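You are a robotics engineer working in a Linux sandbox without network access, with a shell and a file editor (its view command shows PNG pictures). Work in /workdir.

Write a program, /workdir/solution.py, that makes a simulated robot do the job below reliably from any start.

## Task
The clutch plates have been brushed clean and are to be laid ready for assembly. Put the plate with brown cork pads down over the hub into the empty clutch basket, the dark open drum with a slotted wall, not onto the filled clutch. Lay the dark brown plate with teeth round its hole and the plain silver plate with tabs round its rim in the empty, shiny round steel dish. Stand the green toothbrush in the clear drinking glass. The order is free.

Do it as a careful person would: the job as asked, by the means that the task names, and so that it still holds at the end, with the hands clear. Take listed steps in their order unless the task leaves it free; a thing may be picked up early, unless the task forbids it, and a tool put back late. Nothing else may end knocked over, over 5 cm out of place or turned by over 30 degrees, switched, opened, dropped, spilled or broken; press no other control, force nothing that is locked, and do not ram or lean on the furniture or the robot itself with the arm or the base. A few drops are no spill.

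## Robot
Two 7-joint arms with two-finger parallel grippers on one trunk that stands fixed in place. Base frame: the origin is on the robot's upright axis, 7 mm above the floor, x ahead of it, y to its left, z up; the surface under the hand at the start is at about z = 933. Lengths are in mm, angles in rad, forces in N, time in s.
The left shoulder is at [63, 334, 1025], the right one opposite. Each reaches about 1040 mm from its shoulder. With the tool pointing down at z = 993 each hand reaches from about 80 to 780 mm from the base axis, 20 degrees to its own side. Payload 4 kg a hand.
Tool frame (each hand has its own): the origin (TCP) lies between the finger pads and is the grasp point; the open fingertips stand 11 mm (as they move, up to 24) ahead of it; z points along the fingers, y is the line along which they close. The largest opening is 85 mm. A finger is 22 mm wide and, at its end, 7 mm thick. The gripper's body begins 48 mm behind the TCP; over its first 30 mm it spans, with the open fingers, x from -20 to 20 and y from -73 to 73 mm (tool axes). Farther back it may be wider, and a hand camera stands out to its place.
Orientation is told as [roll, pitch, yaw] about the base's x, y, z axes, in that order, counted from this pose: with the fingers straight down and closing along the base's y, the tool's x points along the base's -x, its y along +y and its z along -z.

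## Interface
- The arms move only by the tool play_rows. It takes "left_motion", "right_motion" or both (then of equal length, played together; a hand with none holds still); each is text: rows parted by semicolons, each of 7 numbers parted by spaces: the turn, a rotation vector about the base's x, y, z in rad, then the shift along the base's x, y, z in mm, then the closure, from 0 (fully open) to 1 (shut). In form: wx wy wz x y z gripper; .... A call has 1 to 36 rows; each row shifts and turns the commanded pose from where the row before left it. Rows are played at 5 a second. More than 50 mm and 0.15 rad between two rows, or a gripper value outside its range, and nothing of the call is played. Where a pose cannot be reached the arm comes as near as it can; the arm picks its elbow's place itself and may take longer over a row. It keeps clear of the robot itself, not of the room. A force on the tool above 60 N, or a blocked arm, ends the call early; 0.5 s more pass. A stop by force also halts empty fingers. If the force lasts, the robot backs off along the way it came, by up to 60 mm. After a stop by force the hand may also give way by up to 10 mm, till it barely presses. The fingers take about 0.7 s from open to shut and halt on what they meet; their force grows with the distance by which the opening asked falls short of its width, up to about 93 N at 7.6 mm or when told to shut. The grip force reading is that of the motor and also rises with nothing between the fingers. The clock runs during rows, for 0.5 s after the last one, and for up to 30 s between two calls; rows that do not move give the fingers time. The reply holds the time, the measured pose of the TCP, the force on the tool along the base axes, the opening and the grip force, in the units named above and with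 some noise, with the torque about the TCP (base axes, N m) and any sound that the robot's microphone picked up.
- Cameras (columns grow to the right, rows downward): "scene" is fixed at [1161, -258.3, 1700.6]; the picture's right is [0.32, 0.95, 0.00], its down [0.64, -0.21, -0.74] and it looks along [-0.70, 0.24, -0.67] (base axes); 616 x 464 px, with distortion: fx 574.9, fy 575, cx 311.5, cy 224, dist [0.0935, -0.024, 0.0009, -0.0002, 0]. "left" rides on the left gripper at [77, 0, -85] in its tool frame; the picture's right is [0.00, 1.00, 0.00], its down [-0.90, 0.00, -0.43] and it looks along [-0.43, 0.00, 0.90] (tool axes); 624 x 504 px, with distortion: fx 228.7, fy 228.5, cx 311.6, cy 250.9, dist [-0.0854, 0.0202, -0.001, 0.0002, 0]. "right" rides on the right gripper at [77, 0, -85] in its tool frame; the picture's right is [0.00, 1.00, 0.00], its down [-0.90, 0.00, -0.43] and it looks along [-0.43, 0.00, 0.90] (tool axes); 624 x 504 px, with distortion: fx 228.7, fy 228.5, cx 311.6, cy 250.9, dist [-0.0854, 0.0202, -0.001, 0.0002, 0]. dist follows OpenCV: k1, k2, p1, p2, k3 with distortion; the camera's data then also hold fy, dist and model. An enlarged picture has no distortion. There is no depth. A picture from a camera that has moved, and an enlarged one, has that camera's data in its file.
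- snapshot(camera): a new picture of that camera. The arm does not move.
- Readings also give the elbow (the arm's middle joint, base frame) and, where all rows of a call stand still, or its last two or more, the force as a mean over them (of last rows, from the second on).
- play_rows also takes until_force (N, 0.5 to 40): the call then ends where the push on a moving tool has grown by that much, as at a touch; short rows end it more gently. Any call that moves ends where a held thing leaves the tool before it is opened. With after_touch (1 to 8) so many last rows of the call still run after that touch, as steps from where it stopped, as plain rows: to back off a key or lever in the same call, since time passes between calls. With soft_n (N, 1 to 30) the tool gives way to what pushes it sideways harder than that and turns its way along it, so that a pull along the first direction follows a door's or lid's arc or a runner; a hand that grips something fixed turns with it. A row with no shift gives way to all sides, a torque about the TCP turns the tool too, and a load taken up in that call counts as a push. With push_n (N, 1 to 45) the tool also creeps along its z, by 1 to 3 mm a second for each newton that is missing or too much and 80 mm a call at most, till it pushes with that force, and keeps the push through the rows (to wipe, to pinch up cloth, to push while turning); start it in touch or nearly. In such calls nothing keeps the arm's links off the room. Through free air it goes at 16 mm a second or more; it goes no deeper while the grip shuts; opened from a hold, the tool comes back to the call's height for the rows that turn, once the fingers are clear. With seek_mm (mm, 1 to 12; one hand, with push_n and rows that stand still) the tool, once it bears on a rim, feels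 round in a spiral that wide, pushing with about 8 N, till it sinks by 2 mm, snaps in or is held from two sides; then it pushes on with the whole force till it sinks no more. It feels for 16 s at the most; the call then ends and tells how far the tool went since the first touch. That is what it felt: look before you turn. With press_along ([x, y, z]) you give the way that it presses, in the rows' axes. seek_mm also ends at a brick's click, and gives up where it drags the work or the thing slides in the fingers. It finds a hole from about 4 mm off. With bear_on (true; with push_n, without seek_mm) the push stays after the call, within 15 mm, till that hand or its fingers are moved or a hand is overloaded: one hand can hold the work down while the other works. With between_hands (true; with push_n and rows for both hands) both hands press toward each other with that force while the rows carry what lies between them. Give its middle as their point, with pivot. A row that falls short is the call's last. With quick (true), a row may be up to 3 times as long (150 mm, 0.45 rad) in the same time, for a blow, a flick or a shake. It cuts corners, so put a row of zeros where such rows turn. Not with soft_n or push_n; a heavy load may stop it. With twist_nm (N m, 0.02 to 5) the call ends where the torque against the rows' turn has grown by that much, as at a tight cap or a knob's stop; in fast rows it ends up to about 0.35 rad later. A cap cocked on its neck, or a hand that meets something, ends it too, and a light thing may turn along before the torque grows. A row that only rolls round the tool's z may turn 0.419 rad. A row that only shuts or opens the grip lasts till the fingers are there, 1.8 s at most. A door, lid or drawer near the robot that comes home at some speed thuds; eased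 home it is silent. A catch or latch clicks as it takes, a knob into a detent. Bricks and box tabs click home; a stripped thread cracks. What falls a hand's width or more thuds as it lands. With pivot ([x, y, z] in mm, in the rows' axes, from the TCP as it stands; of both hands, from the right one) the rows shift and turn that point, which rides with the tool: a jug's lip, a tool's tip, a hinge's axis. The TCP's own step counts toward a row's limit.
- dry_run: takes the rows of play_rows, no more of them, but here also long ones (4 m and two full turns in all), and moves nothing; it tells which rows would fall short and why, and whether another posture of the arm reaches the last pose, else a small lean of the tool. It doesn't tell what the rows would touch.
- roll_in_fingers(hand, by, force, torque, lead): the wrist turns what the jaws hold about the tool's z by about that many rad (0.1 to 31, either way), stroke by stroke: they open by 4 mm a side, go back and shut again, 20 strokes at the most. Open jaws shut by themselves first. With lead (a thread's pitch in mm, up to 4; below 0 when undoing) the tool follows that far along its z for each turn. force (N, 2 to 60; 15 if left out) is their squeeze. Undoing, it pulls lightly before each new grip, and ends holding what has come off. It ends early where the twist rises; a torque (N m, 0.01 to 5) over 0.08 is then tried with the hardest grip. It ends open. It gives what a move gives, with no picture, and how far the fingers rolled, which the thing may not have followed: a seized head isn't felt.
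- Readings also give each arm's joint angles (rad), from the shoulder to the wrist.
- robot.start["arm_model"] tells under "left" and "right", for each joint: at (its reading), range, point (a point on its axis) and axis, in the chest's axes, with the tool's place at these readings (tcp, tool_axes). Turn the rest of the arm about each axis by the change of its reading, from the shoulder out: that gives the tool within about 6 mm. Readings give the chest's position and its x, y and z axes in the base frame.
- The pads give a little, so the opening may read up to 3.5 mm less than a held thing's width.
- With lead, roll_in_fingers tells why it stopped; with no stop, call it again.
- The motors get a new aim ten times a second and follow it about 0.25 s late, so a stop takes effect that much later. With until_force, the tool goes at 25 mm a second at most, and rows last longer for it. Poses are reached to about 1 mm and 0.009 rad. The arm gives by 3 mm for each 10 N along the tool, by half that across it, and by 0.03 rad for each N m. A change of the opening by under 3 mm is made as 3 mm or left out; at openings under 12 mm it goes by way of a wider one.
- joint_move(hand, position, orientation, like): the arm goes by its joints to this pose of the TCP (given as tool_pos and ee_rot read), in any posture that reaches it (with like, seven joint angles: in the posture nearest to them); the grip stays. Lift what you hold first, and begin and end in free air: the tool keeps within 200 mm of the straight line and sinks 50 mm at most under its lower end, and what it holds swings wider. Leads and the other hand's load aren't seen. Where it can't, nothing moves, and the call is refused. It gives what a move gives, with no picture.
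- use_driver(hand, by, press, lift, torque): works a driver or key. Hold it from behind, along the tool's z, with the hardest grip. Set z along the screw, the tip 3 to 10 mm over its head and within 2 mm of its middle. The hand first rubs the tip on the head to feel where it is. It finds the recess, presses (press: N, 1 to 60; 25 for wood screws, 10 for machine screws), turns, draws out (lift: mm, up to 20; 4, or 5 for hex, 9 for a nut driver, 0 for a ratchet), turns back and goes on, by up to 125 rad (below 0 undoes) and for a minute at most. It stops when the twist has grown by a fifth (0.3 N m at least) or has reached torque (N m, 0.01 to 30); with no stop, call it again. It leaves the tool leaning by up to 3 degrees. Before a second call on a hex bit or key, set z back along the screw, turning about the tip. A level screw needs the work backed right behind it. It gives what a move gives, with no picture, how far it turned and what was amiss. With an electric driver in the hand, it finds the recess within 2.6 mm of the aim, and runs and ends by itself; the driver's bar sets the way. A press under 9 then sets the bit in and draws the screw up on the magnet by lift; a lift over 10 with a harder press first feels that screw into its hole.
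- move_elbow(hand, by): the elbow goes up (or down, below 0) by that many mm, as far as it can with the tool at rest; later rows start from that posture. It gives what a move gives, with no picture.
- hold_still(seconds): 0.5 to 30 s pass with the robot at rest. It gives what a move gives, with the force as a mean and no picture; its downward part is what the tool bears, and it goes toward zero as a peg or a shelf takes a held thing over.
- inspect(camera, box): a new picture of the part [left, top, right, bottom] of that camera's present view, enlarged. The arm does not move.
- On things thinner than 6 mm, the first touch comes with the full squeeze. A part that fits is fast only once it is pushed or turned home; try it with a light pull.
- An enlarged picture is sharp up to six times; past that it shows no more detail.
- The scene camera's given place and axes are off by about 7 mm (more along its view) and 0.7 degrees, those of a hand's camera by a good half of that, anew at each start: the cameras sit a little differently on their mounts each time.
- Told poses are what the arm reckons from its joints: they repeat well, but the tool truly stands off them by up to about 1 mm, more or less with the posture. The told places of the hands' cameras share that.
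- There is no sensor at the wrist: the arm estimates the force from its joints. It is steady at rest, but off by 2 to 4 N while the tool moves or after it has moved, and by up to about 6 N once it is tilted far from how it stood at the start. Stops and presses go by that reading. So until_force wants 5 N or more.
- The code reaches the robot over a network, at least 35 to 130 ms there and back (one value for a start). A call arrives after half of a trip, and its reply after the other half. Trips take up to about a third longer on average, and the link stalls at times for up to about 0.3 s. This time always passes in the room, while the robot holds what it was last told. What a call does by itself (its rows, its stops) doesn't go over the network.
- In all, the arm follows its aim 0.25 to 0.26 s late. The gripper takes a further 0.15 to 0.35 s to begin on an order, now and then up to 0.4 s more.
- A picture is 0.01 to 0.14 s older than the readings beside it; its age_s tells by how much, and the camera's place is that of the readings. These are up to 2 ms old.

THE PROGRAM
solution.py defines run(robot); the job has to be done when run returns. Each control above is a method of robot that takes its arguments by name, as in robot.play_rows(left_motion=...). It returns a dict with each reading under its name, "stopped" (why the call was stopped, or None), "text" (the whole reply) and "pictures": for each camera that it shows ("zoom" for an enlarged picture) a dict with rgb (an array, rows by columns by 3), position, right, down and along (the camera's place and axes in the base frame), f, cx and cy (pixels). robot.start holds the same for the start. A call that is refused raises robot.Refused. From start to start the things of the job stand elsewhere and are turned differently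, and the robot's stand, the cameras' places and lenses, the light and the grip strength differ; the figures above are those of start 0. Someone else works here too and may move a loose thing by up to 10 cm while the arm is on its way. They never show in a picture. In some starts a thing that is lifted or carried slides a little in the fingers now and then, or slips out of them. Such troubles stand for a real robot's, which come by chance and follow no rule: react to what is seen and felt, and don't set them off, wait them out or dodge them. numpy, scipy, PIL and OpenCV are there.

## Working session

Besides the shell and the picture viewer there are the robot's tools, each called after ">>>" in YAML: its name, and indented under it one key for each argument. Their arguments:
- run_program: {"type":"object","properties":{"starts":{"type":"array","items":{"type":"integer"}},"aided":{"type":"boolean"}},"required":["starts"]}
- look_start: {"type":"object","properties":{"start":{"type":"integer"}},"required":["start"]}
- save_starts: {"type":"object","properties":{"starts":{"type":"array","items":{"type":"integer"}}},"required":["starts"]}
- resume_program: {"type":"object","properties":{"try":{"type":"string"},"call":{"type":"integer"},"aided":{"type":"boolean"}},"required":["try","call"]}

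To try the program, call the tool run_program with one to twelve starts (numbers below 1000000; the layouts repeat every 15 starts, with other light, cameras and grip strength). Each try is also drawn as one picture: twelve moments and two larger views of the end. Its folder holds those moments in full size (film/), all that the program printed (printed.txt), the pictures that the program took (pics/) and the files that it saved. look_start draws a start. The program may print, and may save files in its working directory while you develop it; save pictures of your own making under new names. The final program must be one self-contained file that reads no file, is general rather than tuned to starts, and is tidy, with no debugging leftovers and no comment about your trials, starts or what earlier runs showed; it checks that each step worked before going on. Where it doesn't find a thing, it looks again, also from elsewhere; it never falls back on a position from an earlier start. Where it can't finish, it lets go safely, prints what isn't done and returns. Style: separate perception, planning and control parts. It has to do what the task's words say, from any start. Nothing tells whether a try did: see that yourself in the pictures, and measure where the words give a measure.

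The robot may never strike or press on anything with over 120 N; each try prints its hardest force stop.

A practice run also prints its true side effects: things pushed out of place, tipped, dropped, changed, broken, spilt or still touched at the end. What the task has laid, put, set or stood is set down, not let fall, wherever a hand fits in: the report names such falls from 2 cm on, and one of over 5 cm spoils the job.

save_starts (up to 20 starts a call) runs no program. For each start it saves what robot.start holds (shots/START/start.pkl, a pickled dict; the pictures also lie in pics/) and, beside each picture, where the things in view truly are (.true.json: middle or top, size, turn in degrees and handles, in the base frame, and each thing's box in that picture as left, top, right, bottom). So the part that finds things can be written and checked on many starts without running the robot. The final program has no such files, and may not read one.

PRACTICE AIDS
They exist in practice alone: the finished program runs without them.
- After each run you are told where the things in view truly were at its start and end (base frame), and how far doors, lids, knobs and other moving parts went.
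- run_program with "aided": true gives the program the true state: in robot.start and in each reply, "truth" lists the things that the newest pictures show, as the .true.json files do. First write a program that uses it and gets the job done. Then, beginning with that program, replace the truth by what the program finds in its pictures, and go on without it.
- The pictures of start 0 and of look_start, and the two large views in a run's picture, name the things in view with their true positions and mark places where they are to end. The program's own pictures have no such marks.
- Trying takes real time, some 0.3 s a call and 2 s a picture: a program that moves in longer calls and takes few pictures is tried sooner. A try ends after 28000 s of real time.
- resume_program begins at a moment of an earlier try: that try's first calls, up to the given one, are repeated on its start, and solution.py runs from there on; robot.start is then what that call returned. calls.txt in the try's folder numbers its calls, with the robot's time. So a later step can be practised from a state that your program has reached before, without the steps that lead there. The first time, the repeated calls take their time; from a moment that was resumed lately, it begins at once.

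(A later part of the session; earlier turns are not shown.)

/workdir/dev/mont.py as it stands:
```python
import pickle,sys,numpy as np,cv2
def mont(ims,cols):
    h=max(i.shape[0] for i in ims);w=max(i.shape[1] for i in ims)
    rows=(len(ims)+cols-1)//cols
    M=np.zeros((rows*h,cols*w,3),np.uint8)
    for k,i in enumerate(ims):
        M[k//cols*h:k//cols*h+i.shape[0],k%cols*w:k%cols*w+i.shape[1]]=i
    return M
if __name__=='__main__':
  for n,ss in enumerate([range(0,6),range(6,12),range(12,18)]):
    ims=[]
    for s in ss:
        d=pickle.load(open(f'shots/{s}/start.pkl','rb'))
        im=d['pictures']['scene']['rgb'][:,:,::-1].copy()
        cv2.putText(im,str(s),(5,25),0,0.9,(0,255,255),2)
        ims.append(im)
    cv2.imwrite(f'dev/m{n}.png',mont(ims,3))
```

View /workdir/dev/m0.png

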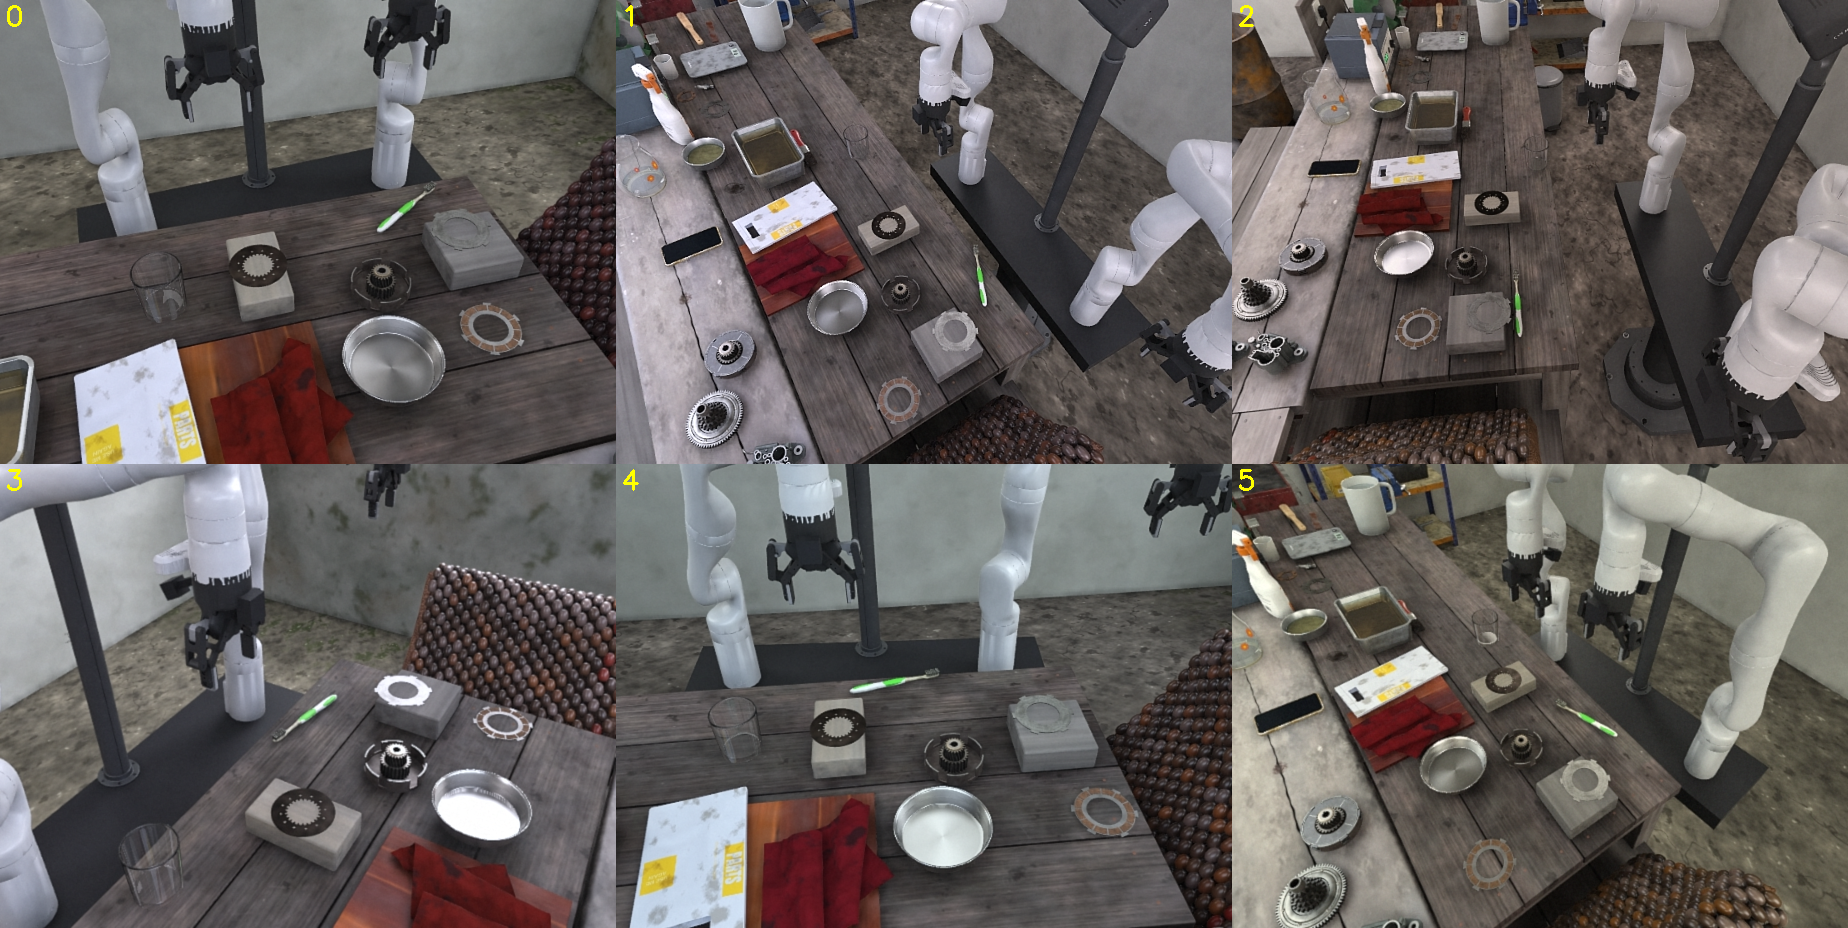

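View /workdir/dev/m1.png

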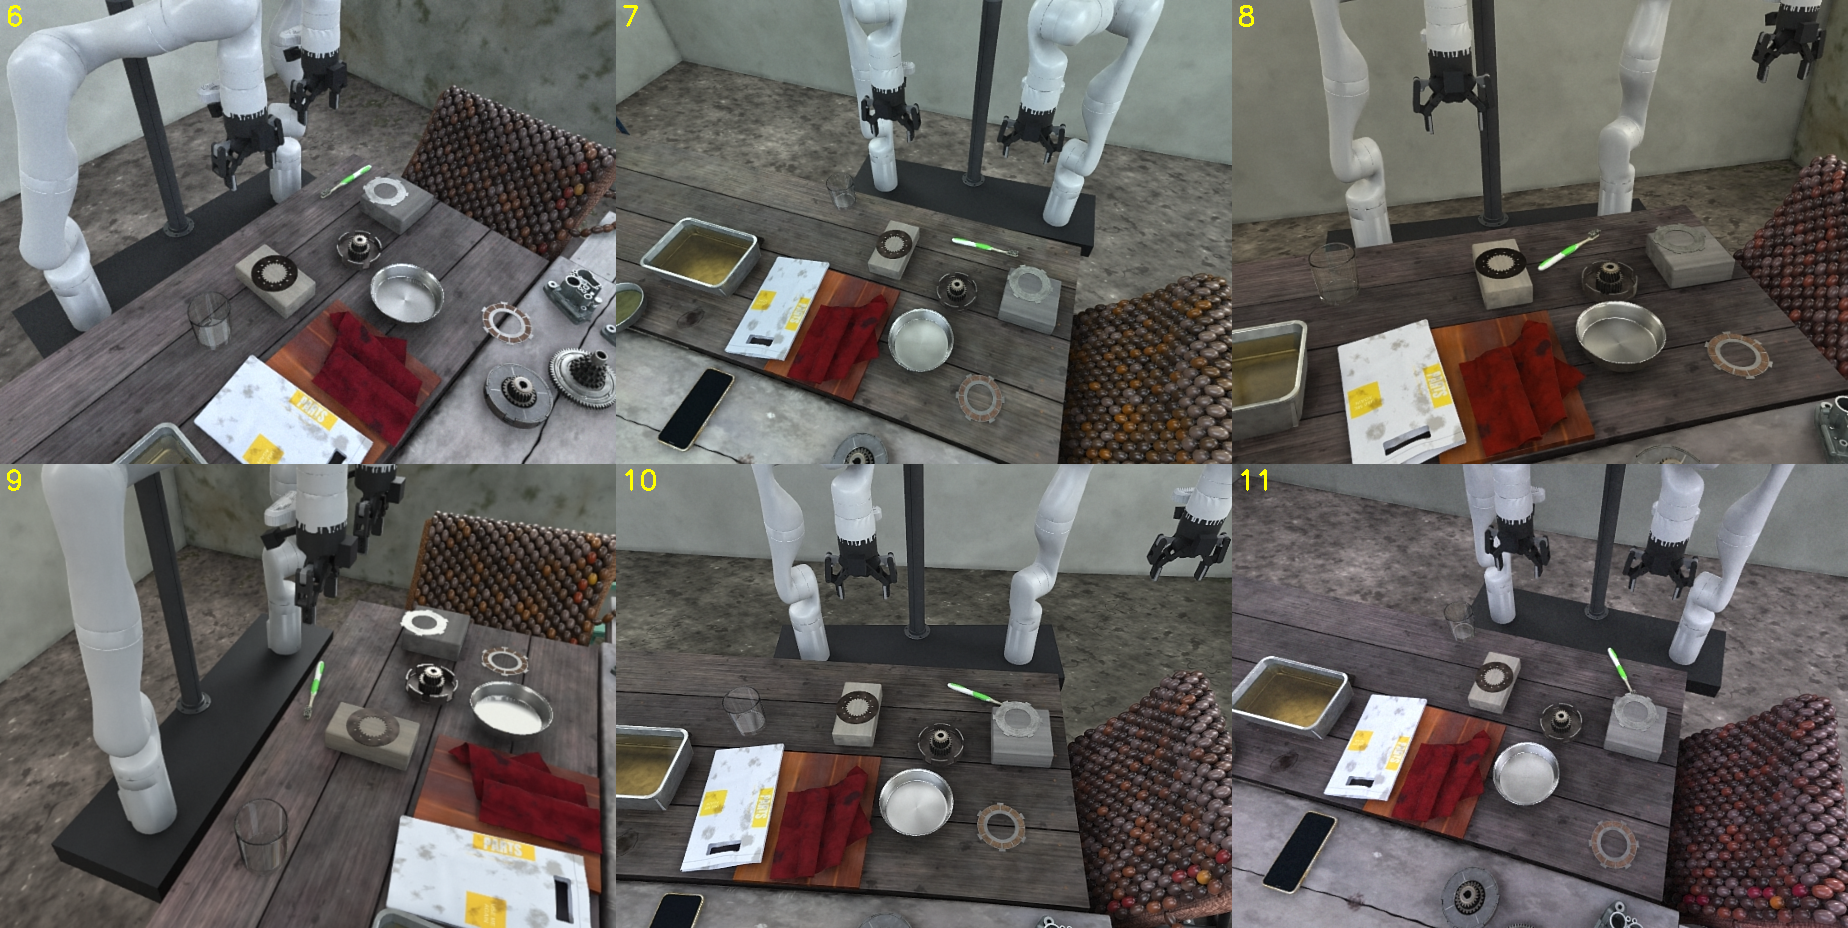

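View /workdir/dev/m2.png

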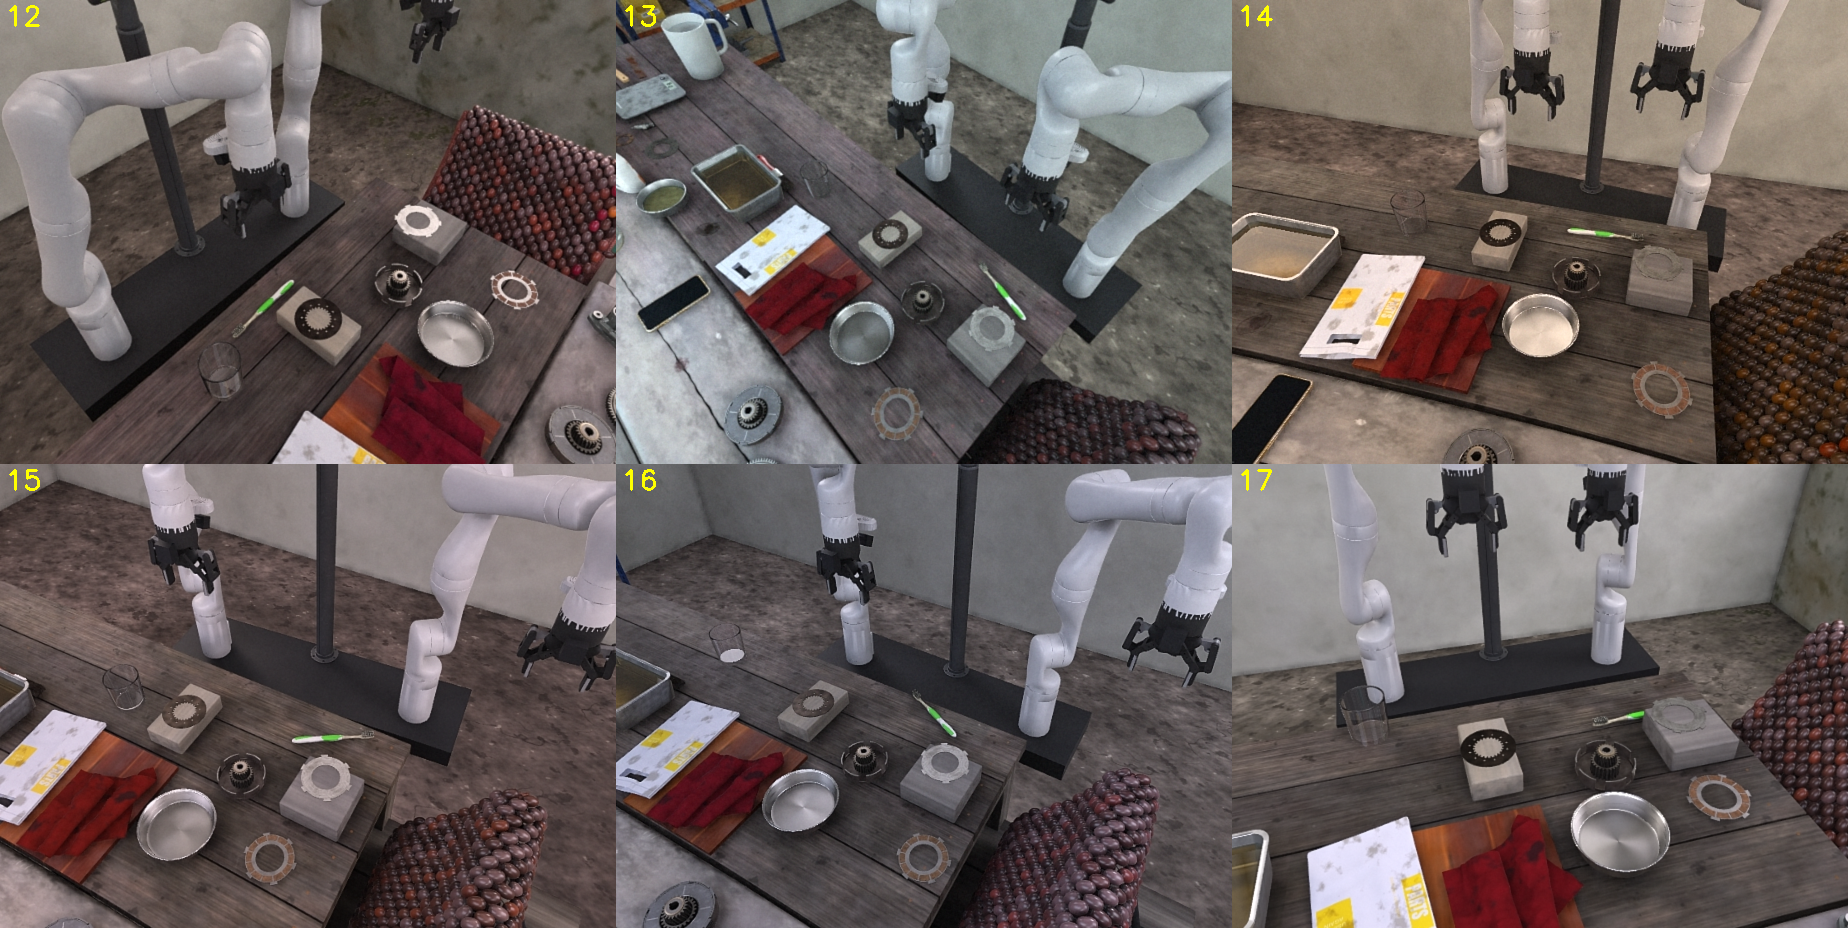

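```bash
cd /workdir; cat > dev/base.py <<'E'
import numpy as np, pickle, cv2
from scipy.spatial.transform import Rotation as Rot
R0=np.diag([-1.,1.,-1.])
def ori(roll=0,pitch=0,yaw=0): return Rot.from_euler('xyz',[roll,pitch,yaw]).as_matrix()@R0
class Arm:
    def __init__(s,robot,hand):
        s.robot=robot;s.hand=hand;s.last=robot.start
        s.p=np.array(robot.start[hand+'_tool_pos'],float);s.R=ori(*robot.start[hand+'_ee_rot']);s.g=1-min(85,robot.start[hand+'_finger_gap'])/85
        if robot.start[hand+'_finger_force']>15: s.g=1
    def rows(s,p,R,g,step=45,turn=0.14):
        w=Rot.from_matrix(R@s.R.T).as_rotvec();d=p-s.p
        n=int(max(1,np.ceil(np.linalg.norm(d)/step),np.ceil(np.linalg.norm(w)/turn)))
        return [list(w/n)+list(d/n)+[g]]*n
    def go(s,p=None,R=None,g=None,step=45,turn=0.14,wait=0,v=True,**kw):
        p=s.p if p is None else np.array(p,float);R=s.R if R is None else R;g=s.g if g is None else g
        rows=s.rows(p,R,g,step,turn)+[[0]*6+[g]]*wait
        for i in range(0,len(rows),36):
            r=s.robot.play_rows(**{s.hand+'_motion':';'.join(' '.join('%.5f'%x for x in q) for q in rows[i:i+36])},**kw)
            s.last=r
            if r['stopped']: break
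        s.p,s.R,s.g=p,R,g
        if r['stopped']: s.p=np.array(r[s.hand+'_tool_pos'],float)
        h=s.hand
        if v: print(h,'to',p.round(1),'g',round(g,3),'->',r[h+'_tool_pos'],r[h+'_ee_rot'],'F',r[h+'_force'],'T',r[h+'_torque'],'gap',r[h+'_finger_gap'],r[h+'_finger_force'],r['stopped'])
        return r
N=[0]
def save(r,name):
    d={k:v for k,v in r.items()}
    pickle.dump(d,open('%03d_%s.pkl'%(N[0],name),'wb'));N[0]+=1
def proj(c,P):
    P=np.atleast_2d(P)-c['position'];z=P@c['along'];x=P@c['right']/z;y=P@c['down']/z
    k=c.get('dist',[0]*5)
    if k is None: k=[0]*5
    r2=x*x+y*y;f=1+k[0]*r2+k[1]*r2*r2+k[4]*r2**3
    return np.stack([c['cx']+c['f']*(x*f+2*k[2]*x*y+k[3]*(r2+2*x*x)),c['cy']+c.get('fy',c['f'])*(y*f+k[2]*(r2+2*y*y)+2*k[3]*x*y)],-1)
def zoom(robot,cam,c,P,rad,name):
    u=proj(c,P)[0];d=(np.array(P)-c['position'])@c['along'];h=rad*c['f']/d
    H,W=c['rgb'].shape[:2]
    r=robot.inspect(camera=cam,box=[int(max(0,u[0]-h)),int(max(0,u[1]-h)),int(min(W,u[0]+h)),int(min(H,u[1]+h))]);save(r,name);return r
def truth(r,name):
    t=r['truth']
    if isinstance(t,dict): t=t['things']
    for o in t:
        if o['name']==name: return o
E
cat dev/base.py > solution.py; cat >> solution.py <<'E'
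def run(robot):
    print(robot.start['truth'])
    L=Arm(robot,'left');Rr=Arm(robot,'right')
    sc=robot.start['pictures']['scene']
    T={n:np.array(truth(robot.start,n)['centre']) for n in ['cork-lined clutch plate','empty clutch basket','tabbed clutch plate','green toothbrush','steel parts dish','toothed clutch plate','tumbler']}
    for n,P in T.items():
        r=zoom(robot,'scene',sc,P,110 if ('brush' in n or 'dish' in n) else 75,'scene_'+n.split()[0])
    print(r['text']);print({k:(v.shape if k=='rgb' else v) for k,v in r['pictures']['zoom'].items()})
    for n,P in T.items():
        A=L if P[1]>0 else Rr
        r=A.go(P+[45,0,130])
        print(r['text'],r['pictures'].keys())
        r=robot.snapshot(camera=A.hand);save(r,'hand_'+n.split()[0])
        zoom(robot,A.hand,r['pictures'][A.hand],P,110 if ('brush' in n or 'dish' in n) else 70,'hz_'+n.split()[0])
E
```

```text
(no output)
```

>>> run_program:
  starts: [0]
  aided: true

```text
start 0: the program ran to its end; ended at 18 s after 28 calls; force stops 0; side effects: none; picture: runs/002_start0/film.png
truly, at the start (base frame, mm): cork-lined clutch plate middle [695.0, 202.0, 935.0], turned 35.0 degrees; clutch basket top [562.0, 66.0, 936.0], turned -94.0 degrees; toothed clutch plate middle [477.0, -128.0, 979.0], turned -94.0 degrees; steel parts dish middle [718.0, 15.0, 954.0], turned -94.0 degrees; tabbed clutch plate middle [515.0, 242.0, 984.0], turned -94.0 degrees; green toothbrush middle [382.0, 206.0, 940.0], turned 118.0 degrees; tumbler middle [475.0, -292.0, 979.0], turned 57.0 degrees; wood offcut middle [477.0, -128.0, 955.0], turned -4.0 degrees; wood offcut middle [545.0, 248.0, 958.0], turned -94.0 degrees; empty clutch basket middle [562.0, 66.0, 958.0], turned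 -94.0 degrees
truly, at the end (base frame, mm): cork-lined clutch plate middle [695.0, 202.0, 935.0], turned 35.0 degrees; clutch basket top [562.0, 66.0, 936.0], turned -94.0 degrees; toothed clutch plate middle [477.0, -128.0, 979.0], turned -94.0 degrees; steel parts dish middle [718.0, 15.0, 954.0], turned -94.0 degrees; tabbed clutch plate middle [515.0, 242.0, 984.0], turned -94.0 degrees; green toothbrush middle [382.0, 206.0, 940.0], turned 118.0 degrees; tumbler middle [475.0, -292.0, 979.0], turned 57.0 degrees; empty clutch basket middle [562.0, 66.0, 958.0], turned -94.0 degrees; wood offcut middle [477.0, -128.0, 955.0], turned -4.0 degrees; wood offcut middle [545.0, 248.0, 958.0], turned -94.0 degrees; white carrier bag middle [698.0, -357.0, 945.0]; hardwood board middle [727.0, -195.0, 939.0], turned -94.0 degrees; red rag middle [752.0, -167.0, 951.0], its own corners [[620.0, -120.0, 947.0], [684.0, -255.0, 947.0], [863.0, -254.0, 947.0], [774.0, -70.0, 946.0]], 54% lying open; oiling brush middle [531.0, -598.0, 940.0], turned 86.0 degrees; steel wash tray middle [637.0, -596.0, 970.0], turned -94.0 degrees; assembled clutch middle [981.0, -36.0, 959.0], turned -82.0 degrees
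truly, parts that move: idle screw of the near carburettor turns from 0 (shut) to 720 (open) degrees: 0 at the start, 0 to 0 on the way, 0 at the end
angles: [0.45, 0.97, 0.106, 0.101, -0.099, 2.07, 2.704]
left_elbow: [375.0, 183.0, 1262.0]
left hand out of reach, approached as far as the arm can: row 7 (row 7: joint 6 at its end (1 is at the shoulder); short by 7.0 mm and 0.0 rad)
right_tool_pos: [349.3, -139.8, 1215.9]
right_ee_rot: [0.0, 0.0, 0.0]
right_force: [-0.9, -0.1, 0.9]
right_torque: [0.01, -0.22, -0.07]
right_finger_gap: 85.2
right_finger_force: 0.1
right_joint angles: [0.548, 0.103, -0.035, 1.204, 0.003, 1.836, 2.559]
right_elbow: [100.0, -312.1, 1443.1]
left joints allow a turn about the tool's z of: [0.349, -5.76]
chest position: [0.0, 0.1, 1024.6]
chest axes: [[1.0, 0.0, 0.0], [0.0, 1.0, 0.0], [0.0, 0.0, 1.0]] dict_keys([])
right to [ 522. -128. 1109.] g 0.0 -> [520.4, -127.4, 1109.9] [0.0, 0.0, 0.0] F [-1.4, 0.1, -2.6] T [0.0, -0.26, -0.07] gap 85.2 0.1 None
clock: 15.6
left_tool_pos: [622.5, 61.0, 1101.8]
left_ee_rot: [0.001, 0.0, 0.0]
left_force: [2.5, -1.6, -1.4]
left_torque: [0.15, 0.14, -0.03]
left_finger_gap: 85.2
left_finger_force: 0.0
left_joint angles: [0.45, 0.967, 0.106, 0.113, -0.099, 2.065, 2.705]
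left_elbow: [374.0, 183.9, 1262.9]
right_tool_pos: [520.4, -127.4, 1109.9]
right_ee_rot: [0.0, 0.0, 0.0]
right_force: [-1.4, 0.1, -2.6]
right_torque: [0.0, -0.26, -0.07]
right_finger_gap: 85.2
right_finger_force: 0.1
right_joint angles: [0.408, 0.468, -0.005, 1.044, 0.002, 1.63, 2.728]
right_elbow: [236.1, -260.1, 1401.2]
right joints allow a turn about the tool's z of: [6.283, -0.349]
chest position: [0.0, 0.1, 1024.6]
chest axes: [[1.0, 0.0, 0.0], [0.0, 1.0, 0.0], [0.0, 0.0, 1.0]] dict_keys([])
right to [ 520. -292. 1109.] g 0.0 -> [520.2, -291.3, 1108.4] [0.0, 0.002, 0.0] F [-0.7, 0.2, -0.4] T [-0.04, -0.17, 0.03] gap 85.2 0.1 None
clock: 17.8
left_tool_pos: [622.5, 61.1, 1101.7]
left_ee_rot: [0.001, 0.002, 0.0]
left_force: [1.7, -1.6, -1.8]
left_torque: [0.2, 0.19, 0.16]
left_finger_gap: 85.2
left_finger_force: 0.0
left_joint angles: [0.45, 0.967, 0.106, 0.112, -0.099, 2.065, 2.705]
left_elbow: [374.0, 183.9, 1262.9]
right_tool_pos: [520.2, -291.3, 1108.4]
right_ee_rot: [0.0, 0.002, 0.0]
right_force: [-0.7, 0.2, -0.4]
right_torque: [-0.04, -0.17, 0.03]
right_finger_gap: 85.2
right_finger_force: 0.1
right_joint angles: [0.084, 0.358, 0.003, 1.216, -0.002, 1.569, 3.061]
right_elbow: [208.1, -322.9, 1419.0]
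right joints allow a turn about the tool's z of: [6.283, 0.0]
chest position: [0.0, 0.1, 1024.6]
chest axes: [[1.0, 0.0, 0.0], [0.0, 1.0, 0.0], [0.0, 0.0, 1.0]] dict_keys([])
```

```bash
cd /workdir; ls -R runs/002_start0 | head -100; grep -E "^(left|right) to|reach|zoom|position'" runs/002_start0/printed.txt; head -c 5000 runs/002_start0/printed.txt | tail -c 3000; cat runs/002_start0/calls.txt | cut -c1-200
```

```text
runs/002_start0:
000_scene_cork-lined.pkl
001_scene_empty.pkl
002_scene_tabbed.pkl
003_scene_green.pkl
004_scene_steel.pkl
005_scene_toothed.pkl
006_scene_tumbler.pkl
007_hand_cork-lined.pkl
008_hz_cork-lined.pkl
009_hand_empty.pkl
010_hz_empty.pkl
011_hand_tabbed.pkl
012_hz_tabbed.pkl
013_hand_green.pkl
014_hz_green.pkl
015_hand_steel.pkl
016_hz_steel.pkl
017_hand_toothed.pkl
018_hz_toothed.pkl
019_hand_tumbler.pkl
020_hz_tumbler.pkl
calls.txt
film
film.png
pics
printed.txt
solution.py

runs/002_start0/film:
00_0s.png
01_0s.png
02_6s.png
03_6s.png
04_6s.png
05_6s.png
06_13s.png
07_13s.png
08_13s.png
09_13s.png
10_18s.png
11_18s.png

runs/002_start0/pics:
000_left.json
000_left.png
000_right.json
000_right.png
000_scene.json
000_scene.png
001_zoom.json
001_zoom.png
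002_zoom.json
002_zoom.png
003_zoom.json
003_zoom.png
004_zoom.json
004_zoom.png
005_zoom.json
005_zoom.png
006_zoom.json
006_zoom.png
007_zoom.json
007_zoom.png
009_left.json
009_left.png
010_zoom.json
010_zoom.png
013_left.json
013_left.png
014_zoom.json
014_zoom.png
016_left.json
016_left.png
017_zoom.json
017_zoom.png
019_left.json
019_left.png
020_zoom.json
020_zoom.png
023_left.json
023_left.png
024_zoom.json
024_zoom.png
026_right.json
026_right.png
027_zoom.json
027_zoom.png
029_right.json
029_right.png
030_zoom.json
030_zoom.png
{'position': array([1161. , -258.3, 1700.6]), 'right': array([0.3179, 0.9481, 0.    ]), 'down': array([ 0.6377, -0.2138, -0.7401]), 'along': array([-0.7017,  0.2353, -0.6725]), 'f': 2965.9, 'cx': 1082.2, 'cy': -86.3, 'age_s': 0.063, 'rgb': (462, 616, 3)}
left to [ 740.  202. 1065.] g 0.0 -> [681.2, 201.6, 1085.6] [0.0, 0.002, 0.0] F [2.2, -1.8, 0.4] T [0.27, 0.16, 0.04] gap 85.2 0.1 None
left hand out of reach, approached as far as the arm can: row 9 (row 9: joint 6 at its end (1 is at the shoulder); short by 18.0 mm and 0.0 rad)
left to [ 607.   66. 1088.] g 0.0 -> [548.1, 65.6, 1109.0] [0.002, 0.0, 0.0] F [2.0, -0.3, 0.3] T [0.15, 0.14, 0.08] gap 85.2 0.0 None
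left to [ 560.  242. 1114.] g 0.0 -> [501.8, 240.9, 1135.1] [0.002, 0.002, 0.0] F [3.7, -1.3, 1.0] T [0.23, 0.36, 0.1] gap 85.2 0.1 None
left to [ 427.  206. 1070.] g 0.0 -> [367.5, 205.2, 1091.2] [0.002, -0.004, -0.002] F [2.8, -0.7, 0.3] T [0.1, 0.37, 0.05] gap 85.2 0.1 None
left to [ 763.   15. 1084.] g 0.0 -> [622.5, 59.9, 1102.4] [0.0, 0.0, 0.0] F [3.0, 0.0, -2.5] T [0.04, 0.4, 0.18] gap 85.2 0.1 None
left hand out of reach, approached as far as the arm can: row 7 (row 7: joint 6 at its end (1 is at the shoulder); short by 7.0 mm and 0.0 rad)
right to [ 522. -128. 1109.] g 0.0 -> [520.4, -127.4, 1109.9] [0.0, 0.0, 0.0] F [-1.4, 0.1, -2.6] T [0.0, -0.26, -0.07] gap 85.2 0.1 None
right to [ 520. -292. 1109.] g 0.0 -> [520.2, -291.3, 1108.4] [0.0, 0.002, 0.0] F [-0.7, 0.2, -0.4] T [-0.04, -0.17, 0.03] gap 85.2 0.1 None
ger_gap: 85.2
left_finger_force: 0.1
left_joint angles: [0.211, 1.007, 0.229, 0.077, -0.218, 2.061, 2.951]
left_elbow: [409.9, 260.9, 1248.9]
left hand out of reach, approached as far as the arm can: row 9 (row 9: joint 6 at its end (1 is at the shoulder); short by 18.0 mm and 0.0 rad)
right_tool_pos: [349.3, -139.8, 1216.0]
right_ee_rot: [0.0, 0.0, 0.0]
right_force: [0.2, 0.1, 0.3]
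right_torque: [0.05, -0.04, 0.02]
right_finger_gap: 85.2
right_finger_force: 0.0
right_joint angles: [0.548, 0.103, -0.035, 1.204, 0.003, 1.834, 2.56]
right_elbow: [99.1, -311.9, 1443.1]
left joints allow a turn about the tool's z of: [0.0, -5.934]
chest position: [0.0, 0.1, 1024.6]
chest axes: [[1.0, 0.0, 0.0], [0.0, 1.0, 0.0], [0.0, 0.0, 1.0]] dict_keys([])
left to [ 607.   66. 1088.] g 0.0 -> [548.1, 65.6, 1109.0] [0.002, 0.0, 0.0] F [2.0, -0.3, 0.3] T [0.15, 0.14, 0.08] gap 85.2 0.0 None
clock: 6.0
left_tool_pos: [548.1, 65.6, 1109.0]
left_ee_rot: [0.002, 0.0, 0.0]
left_force: [2.0, -0.3, 0.3]
left_torque: [0.15, 0.14, 0.08]
left_finger_gap: 85.2
left_finger_force: 0.0
left_joint angles: [0.578, 0.621, 0.209, 0.787, -0.124, 1.742, 2.714]
left_elbow: [269.1, 200.0, 1366.1]
right_tool_pos: [349.2, -139.8, 1216.0]
right_ee_rot: [0.0, 0.0, 0.0]
right_force: [-0.8, -0.7, 0.6]
right_torque: [0.14, -0.15, 0.06]
right_finger_gap: 85.2
right_finger_force: 0.0
right_joint angles: [0.548, 0.103, -0.035, 1.204, 0.003, 1.834, 2.56]
right_elbow: [99.1, -311.9, 1443.1]
left joints allow a turn about the tool's z of: [0.349, -6.109]
chest position: [0.0, 0.1, 1024.6]
chest axes: [[1.0, 0.0, 0.0], [0.0, 1.0, 0.0], [0.0, 0.0, 1.0]] dict_keys([])
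left to [ 560.  242. 1114.] g 0.0 -> [501.8, 240.9, 1135.1] [0.002, 0.002, 0.0] F [3.7, -1.3, 1.0] T [0.23, 0.36, 0.1] gap 85.2 0.1 None
clock: 8.4
left_tool_pos: [501.8, 240.9, 1135.1]
left_ee_rot: [0.002, 0.002, 0.0]
left_force: [3.7, -1.3, 1.0]
left_torque: [0.23, 0.36, 0.1]
left_finger_gap: 85.2
left_finger_force: 0.1
left_joint angles: [0.328, 0.332, 0.206, 1.173, -0.066, 1.644, 3.004]
left_elbow: [192.1, 291.1, 1421.8]
right_tool_pos: [349.3, -139.8, 1215.9]
right_ee_rot: [0.0, 0.0, 0.0]
right_force: [-0.9, -0.5, 0.8]
right_torque: [0.02, -0.11, -0.07]
right_finger_gap: 85.2
right_finger_force: 0.2
right_joint angles: [0.548, 0.103, -0.035, 1.204, 0.003, 1.834, 2.56]
right_elbow: [99.1, -311.9, 1443.1]
left joints allow a turn about the tool's z of: [0.0, -6.283]
chest position: [0.0, 0.1, 1024.6]
chest axes: [[1.0, 0.0, 0.0], [0.0, 1.0, 0.0], [0.0, 0.0, 1.0]] dict_keys([])
left to [ 427.  206. 1070.] g 0.0 -> [367.5, 205.2, 1091.2] [0.002, -0.004, -0.002] F [2.8, -0.7, 0.3] T [0.1, 0.37, 0.05] gap 85.2 0.1 None
clock: 9.8
left_tool_pos: [367.5, 205.2, 1091.2]
left_ee_rot: [0.002, -0.004, -0.002]
left_force: [2.8, -0.7, 0.3]
left_torque: [0.1, 0.37, 0.05]
left_finger_gap: 85.2
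left_finger_force: 0.1
left_joint angles: [0.475, 0.045, 0.096, 1.669, -0.002, 1.426, 2.763]
left_elbow: [80.0, 325.9, 1444.9]
right_tool_pos: [349.3, -139.7, 11 0.2 s inspect
2 0.3 s inspect
3 0.3 s inspect
4 0.4 s inspect
5 0.4 s inspect
6 0.5 s inspect
7 0.5 s inspect
8 3.3 s play_rows
9 3.3 s snapshot
10 3.4 s inspect
11 6.0 s play_rows
12 6.0 s snapshot
13 6.1 s inspect
14 8.4 s play_rows
15 8.4 s snapshot
16 8.5 s inspect
17 9.8 s play_rows
18 9.9 s snapshot
19 9.9 s inspect
20 13.1 s play_rows
21 13.2 s snapshot
22 13.2 s inspect
23 15.6 s play_rows
24 15.6 s snapshot
25 15.7 s inspect
26 17.8 s play_rows
27 17.9 s snapshot
28 18.1 s inspect
```

```bash
cd /workdir; cat > dev/mp.py <<'E'
import sys,cv2,os
sys.path.insert(0,'/workdir/dev')
from mont import mont
out=sys.argv[1];cols=int(sys.argv[2]);ims=[]
for f in sys.argv[3:]:
    im=cv2.imread(f);cv2.putText(im,os.path.basename(f),(5,15),0,0.5,(0,255,255),1);ims.append(im)
cv2.imwrite(out,mont(ims,cols))
E
P=runs/002_start0/pics; python3 dev/mp.py dev/a.png 3 $P/00[1-6]_zoom.png;python3 dev/mp.py dev/b.png 3 $P/0{10,14,17,20,27,30}_zoom.png
```

```text
(no output)
```

View /workdir/dev/a.png

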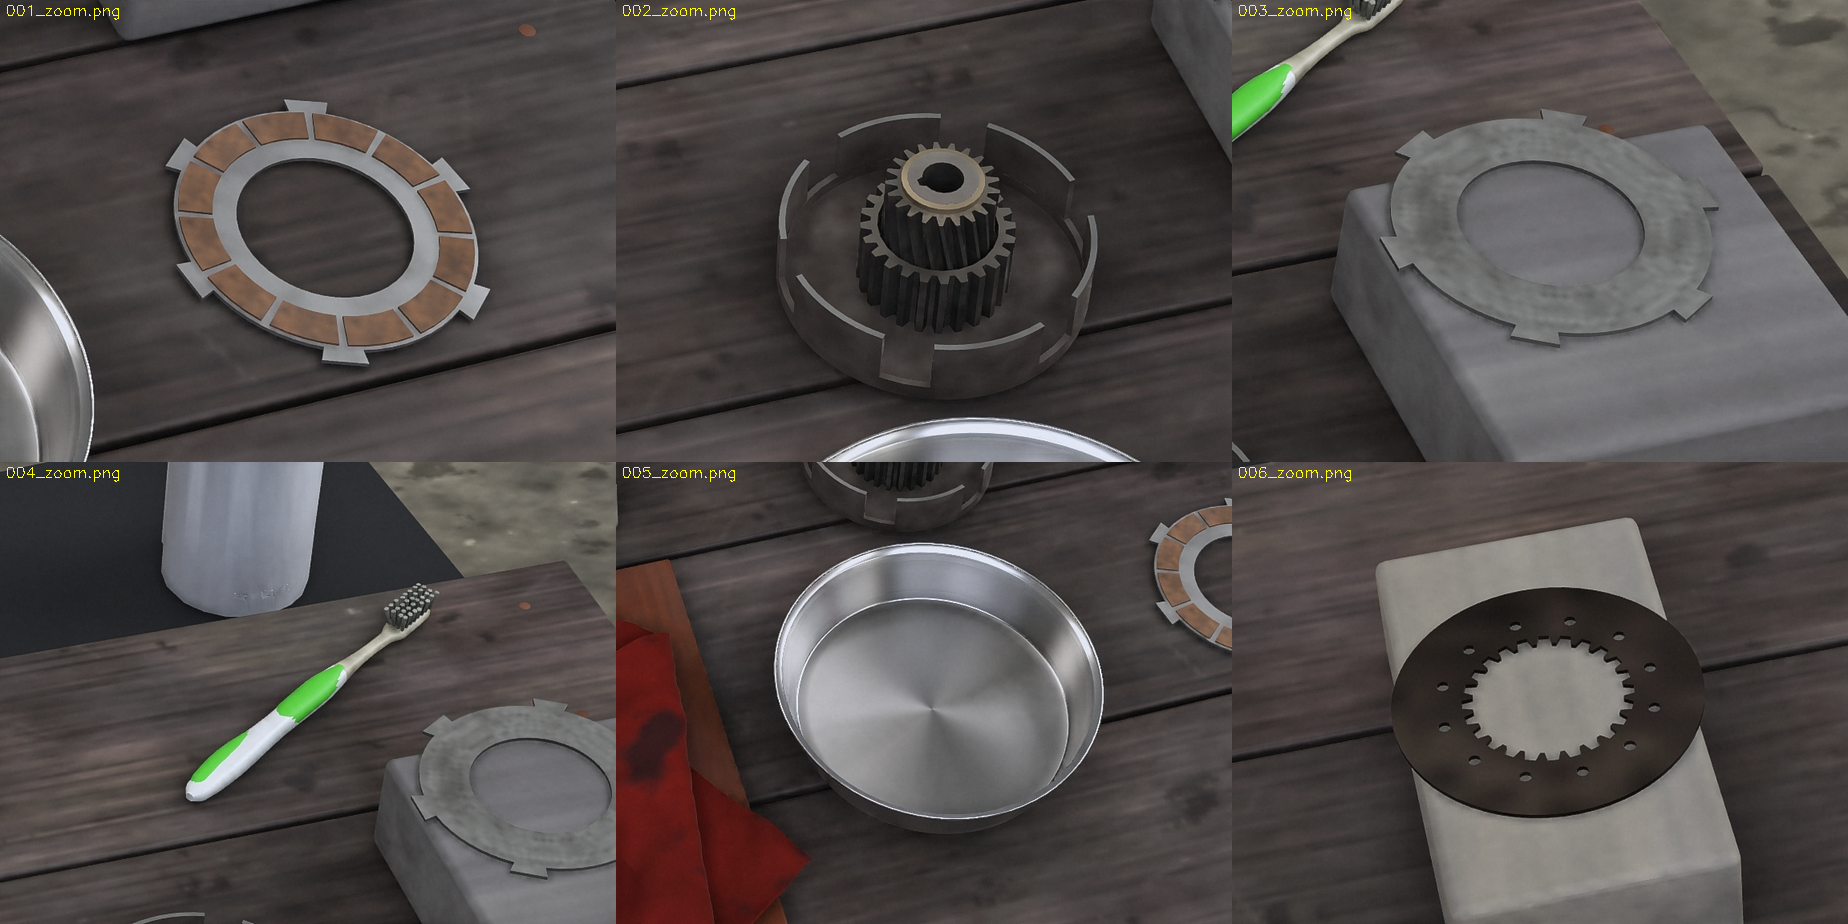

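View /workdir/dev/b.png

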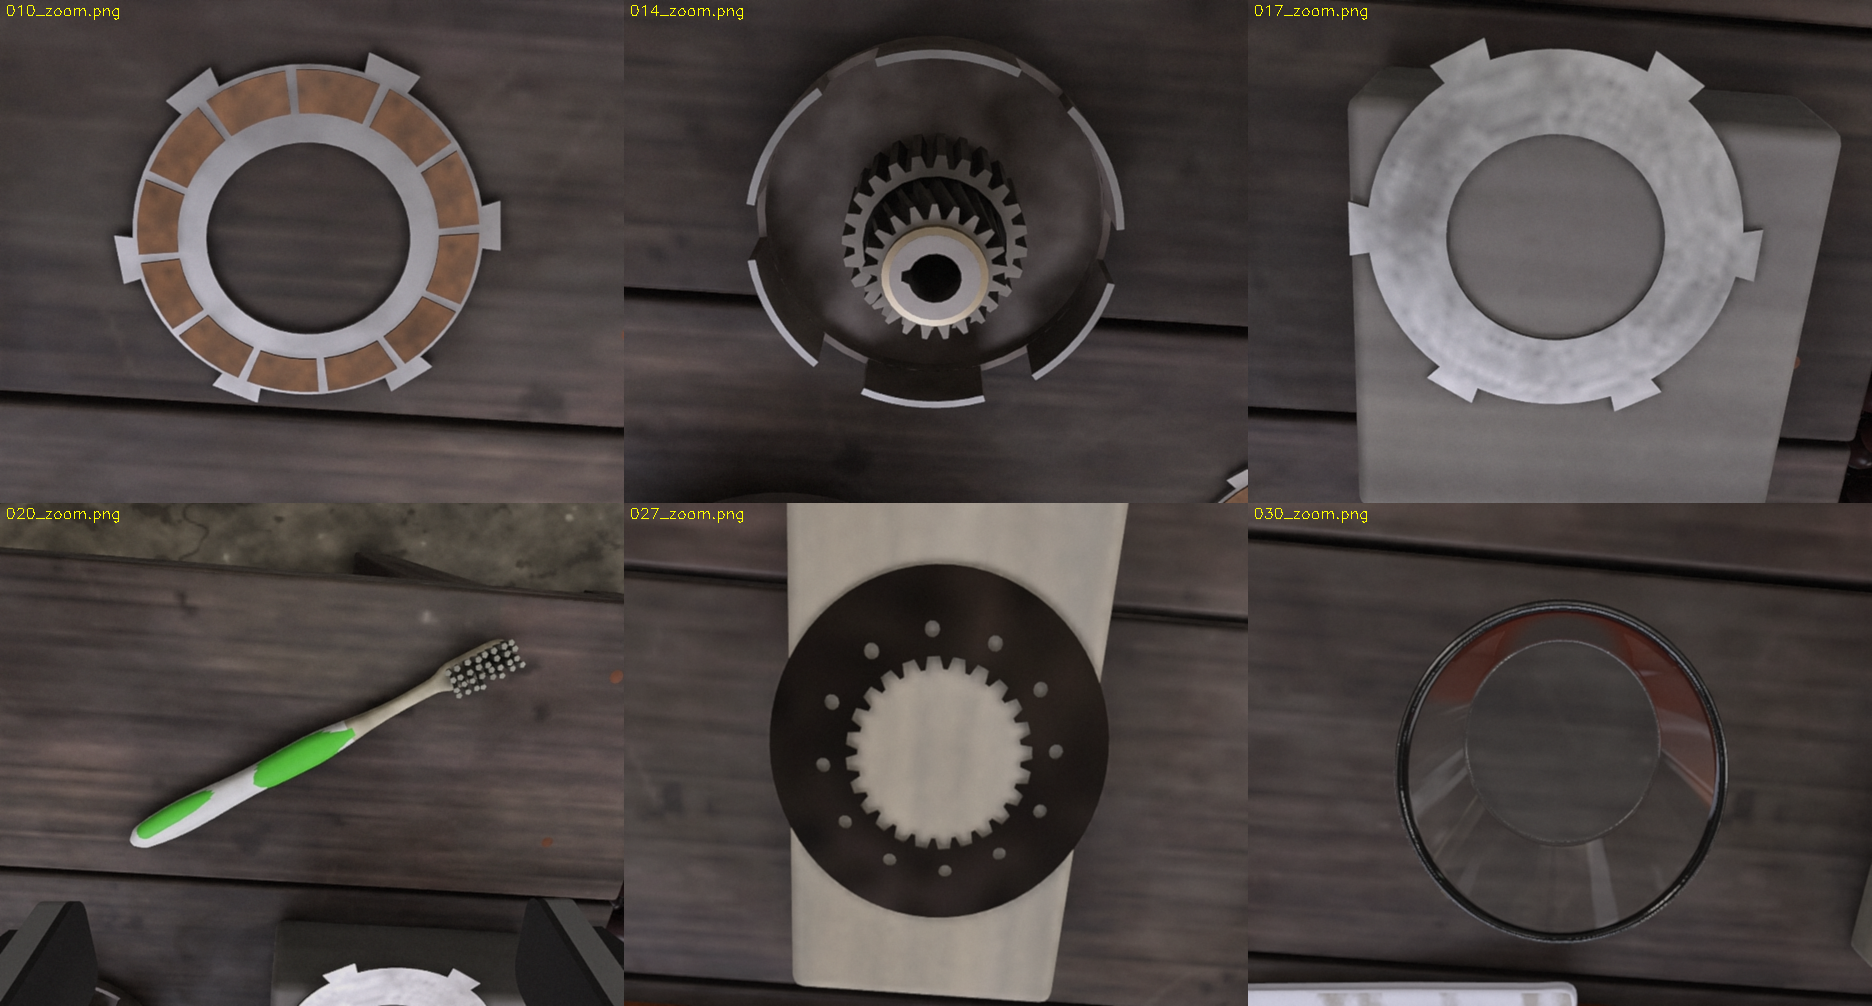

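```bash
cd /workdir; cat dev/base.py > solution.py; cat >> solution.py <<'E'
def run(robot):
    L=Arm(robot,'left');Rr=Arm(robot,'right')
    sc=robot.start['pictures']['scene']
    r=robot.dry_run(left_motion='0 0 0 100 0 0 0;0 0 0 400 0 -200 0;0 0 1 -100 0 0 0');print(r)
    r=robot.dry_run(left_motion='0 0 0 100 0 0 0;0 0 3 100 0 -100 0');print(r)
    # hand square to the scene camera
    P=np.array([520,-150,1200.])
    v=P-sc['position'];v/=np.linalg.norm(v)
    y=np.cross(v,[0,0,1.]);y/=np.linalg.norm(y);z=np.cross(v,y)
    R=np.stack([v,y,z],1);print(R)
    P=np.array([330,-100,1100.])
    v=P-sc['position'];v/=np.linalg.norm(v)
    y=np.cross(v,[0,0,1.]);y/=np.linalg.norm(y);z=np.cross(v,y)
    R=np.stack([v,y,z],1);print(R)
    Rr.go(P,R,wait=3)
    for g in [0,0.3,0.5,0.6,0.72,0.85,1]:
        Rr.go(g=g,wait=5)
        zoom(robot,'scene',sc,P-z*25,85,'grip%d'%(g*100))
        r=robot.snapshot(camera='right');save(r,'hand%d'%(g*100))
    Rr.go(g=0.72,R=R@Rot.from_rotvec([0,0,np.pi/2]).as_matrix(),wait=4)
    zoom(robot,'scene',sc,P-z*60,130,'side')
    zoom(robot,'scene',sc,P,50,'side2')
    Rr.go([370,-230,1100],ori(yaw=-0.5))
    for g in [0,0.3,0.5,0.6,0.72,0.85,1]:
        Rr.go([370,-230,975],g=g,wait=5)
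        r=Rr.go([370,-230,935],step=2,until_force=6)
        print(r['text'])
        r=robot.hold_still(seconds=0.5);print('hold',r['right_tool_pos'],r['right_force'])
    Rr.go([370,-230,1000])
E
```

```text
(no output)
```

>>> run_program:
  starts: [0]
  aided: true

```text
start 0: the program ran to its end; ended at 68 s after 50 calls; force stops 0; side effects: none; picture: runs/003_start0/film.png
truly, at the start (base frame, mm): cork-lined clutch plate middle [695.0, 202.0, 935.0], turned 35.0 degrees; clutch basket top [562.0, 66.0, 936.0], turned -94.0 degrees; toothed clutch plate middle [477.0, -128.0, 979.0], turned -94.0 degrees; steel parts dish middle [718.0, 15.0, 954.0], turned -94.0 degrees; tabbed clutch plate middle [515.0, 242.0, 984.0], turned -94.0 degrees; green toothbrush middle [382.0, 206.0, 940.0], turned 118.0 degrees; tumbler middle [475.0, -292.0, 979.0], turned 57.0 degrees; wood offcut middle [477.0, -128.0, 955.0], turned -4.0 degrees; wood offcut middle [545.0, 248.0, 958.0], turned -94.0 degrees; empty clutch basket middle [562.0, 66.0, 958.0], turned -94.0 degrees
truly, at the end (base frame, mm): cork-lined clutch plate middle [695.0, 202.0, 935.0], turned 35.0 degrees; clutch basket top [562.0, 66.0, 936.0], turned -94.0 degrees; toothed clutch plate middle [477.0, -128.0, 979.0], turned -94.0 degrees; steel parts dish middle [718.0, 15.0, 954.0], turned -94.0 degrees; tabbed clutch plate middle [515.0, 242.0, 984.0], turned -94.0 degrees; green toothbrush middle [382.0, 206.0, 940.0], turned 118.0 degrees; tumbler middle [475.0, -292.0, 979.0], turned 57.0 degrees; wood offcut middle [477.0, -128.0, 955.0], turned -4.0 degrees; wood offcut middle [545.0, 248.0, 958.0], turned -94.0 degrees; empty clutch basket middle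 [562.0, 66.0, 958.0], turned -94.0 degrees; white carrier bag middle [698.0, -357.0, 945.0]; hardwood board middle [727.0, -195.0, 939.0], turned -94.0 degrees; red rag middle [752.0, -167.0, 951.0], its own corners [[620.0, -120.0, 947.0], [684.0, -255.0, 947.0], [863.0, -254.0, 947.0], [774.0, -70.0, 946.0]], 54% lying open; oiling brush middle [531.0, -598.0, 940.0], turned 86.0 degrees
ot
clock: 60.0
left_tool_pos: [321.1, 196.3, 1216.2]
left_ee_rot: [0.002, 0.0, 0.0]
left_force: [1.9, -1.0, 0.1]
left_torque: [0.24, 0.13, 0.09]
left_finger_gap: 85.2
left_finger_force: 0.0
left_joint angles: [0.639, -0.03, 0.162, 1.342, 0.005, 1.829, 2.665]
left_elbow: [54.1, 341.1, 1445.0]
right_tool_pos: [369.9, -230.0, 957.0]
right_ee_rot: [0.002, 0.0, -0.504]
right_force: [-2.9, -0.4, 0.2]
right_torque: [-0.1, -0.52, -0.02]
right_finger_gap: 12.4
right_finger_force: 0.0
right_joint angles: [0.499, 0.148, 0.22, 2.012, -0.04, 0.983, 2.379]
right_elbow: [118.1, -304.0, 1441.0]
right joints allow a turn about the tool's z of: [6.283, -0.698]
chest position: [0.0, 0.1, 1024.6]
chest axes: [[1.0, 0.0, 0.0], [0.0, 1.0, 0.0], [0.0, 0.0, 1.0]]
stopped in row 12 (right hand): the force on the tool changed by as much as was asked; the commanded pose now lies on the row's line, as far along as the tool got
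hold [370.0, -230.0, 957.0] [-2.8, -0.4, -0.4]
right to [ 370. -230.  975.] g 1 -> [370.0, -230.3, 974.6] [0.004, 0.0, -0.504] F [-2.4, 0.6, 0.7] T [-0.14, -0.32, -0.01] gap 0.0 66.6 None
right to [ 370. -230.  935.] g 1 -> [369.9, -230.5, 956.6] [0.002, 0.0, -0.504] F [-0.9, -0.2, 0.5] T [0.02, -0.13, 0.02] gap 0.0 66.1 stopped in row 12 (right hand): the force on the tool changed by as much as was asked; the commanded pose now lies on the row's line, as far along as the tool got
clock: 65.8
left_tool_pos: [321.1, 196.3, 1216.2]
left_ee_rot: [0.002, 0.0, 0.0]
left_force: [2.1, -1.2, -0.4]
left_torque: [0.19, 0.16, 0.1]
left_finger_gap: 85.2
left_finger_force: 0.0
left_joint angles: [0.639, -0.03, 0.162, 1.342, 0.005, 1.829, 2.665]
left_elbow: [54.1, 341.1, 1445.0]
right_tool_pos: [369.9, -230.5, 956.6]
right_ee_rot: [0.002, 0.0, -0.504]
right_force: [-0.9, -0.2, 0.5]
right_torque: [0.02, -0.13, 0.02]
right_finger_gap: 0.0
right_finger_force: 66.1
right_joint angles: [0.49, 0.148, 0.213, 2.014, -0.04, 0.981, 2.379]
right_elbow: [119.0, -304.9, 1440.9]
right joints allow a turn about the tool's z of: [6.283, -0.698]
chest position: [0.0, 0.1, 1024.6]
chest axes: [[1.0, 0.0, 0.0], [0.0, 1.0, 0.0], [0.0, 0.0, 1.0]]
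stopped in row 12 (right hand): the force on the tool changed by as much as was asked; the commanded pose now lies on the row's line, as far along as the tool got
hold [369.9, -230.5, 956.6] [-0.7, -0.3, -0.2]
right to [ 370. -230. 1000.] g 1 -> [370.2, -229.8, 1000.3] [0.005, -0.002, -0.503] F [-2.0, -0.2, 0.3] T [0.04, -0.26, -0.15] gap 0.0 65.7 None
```

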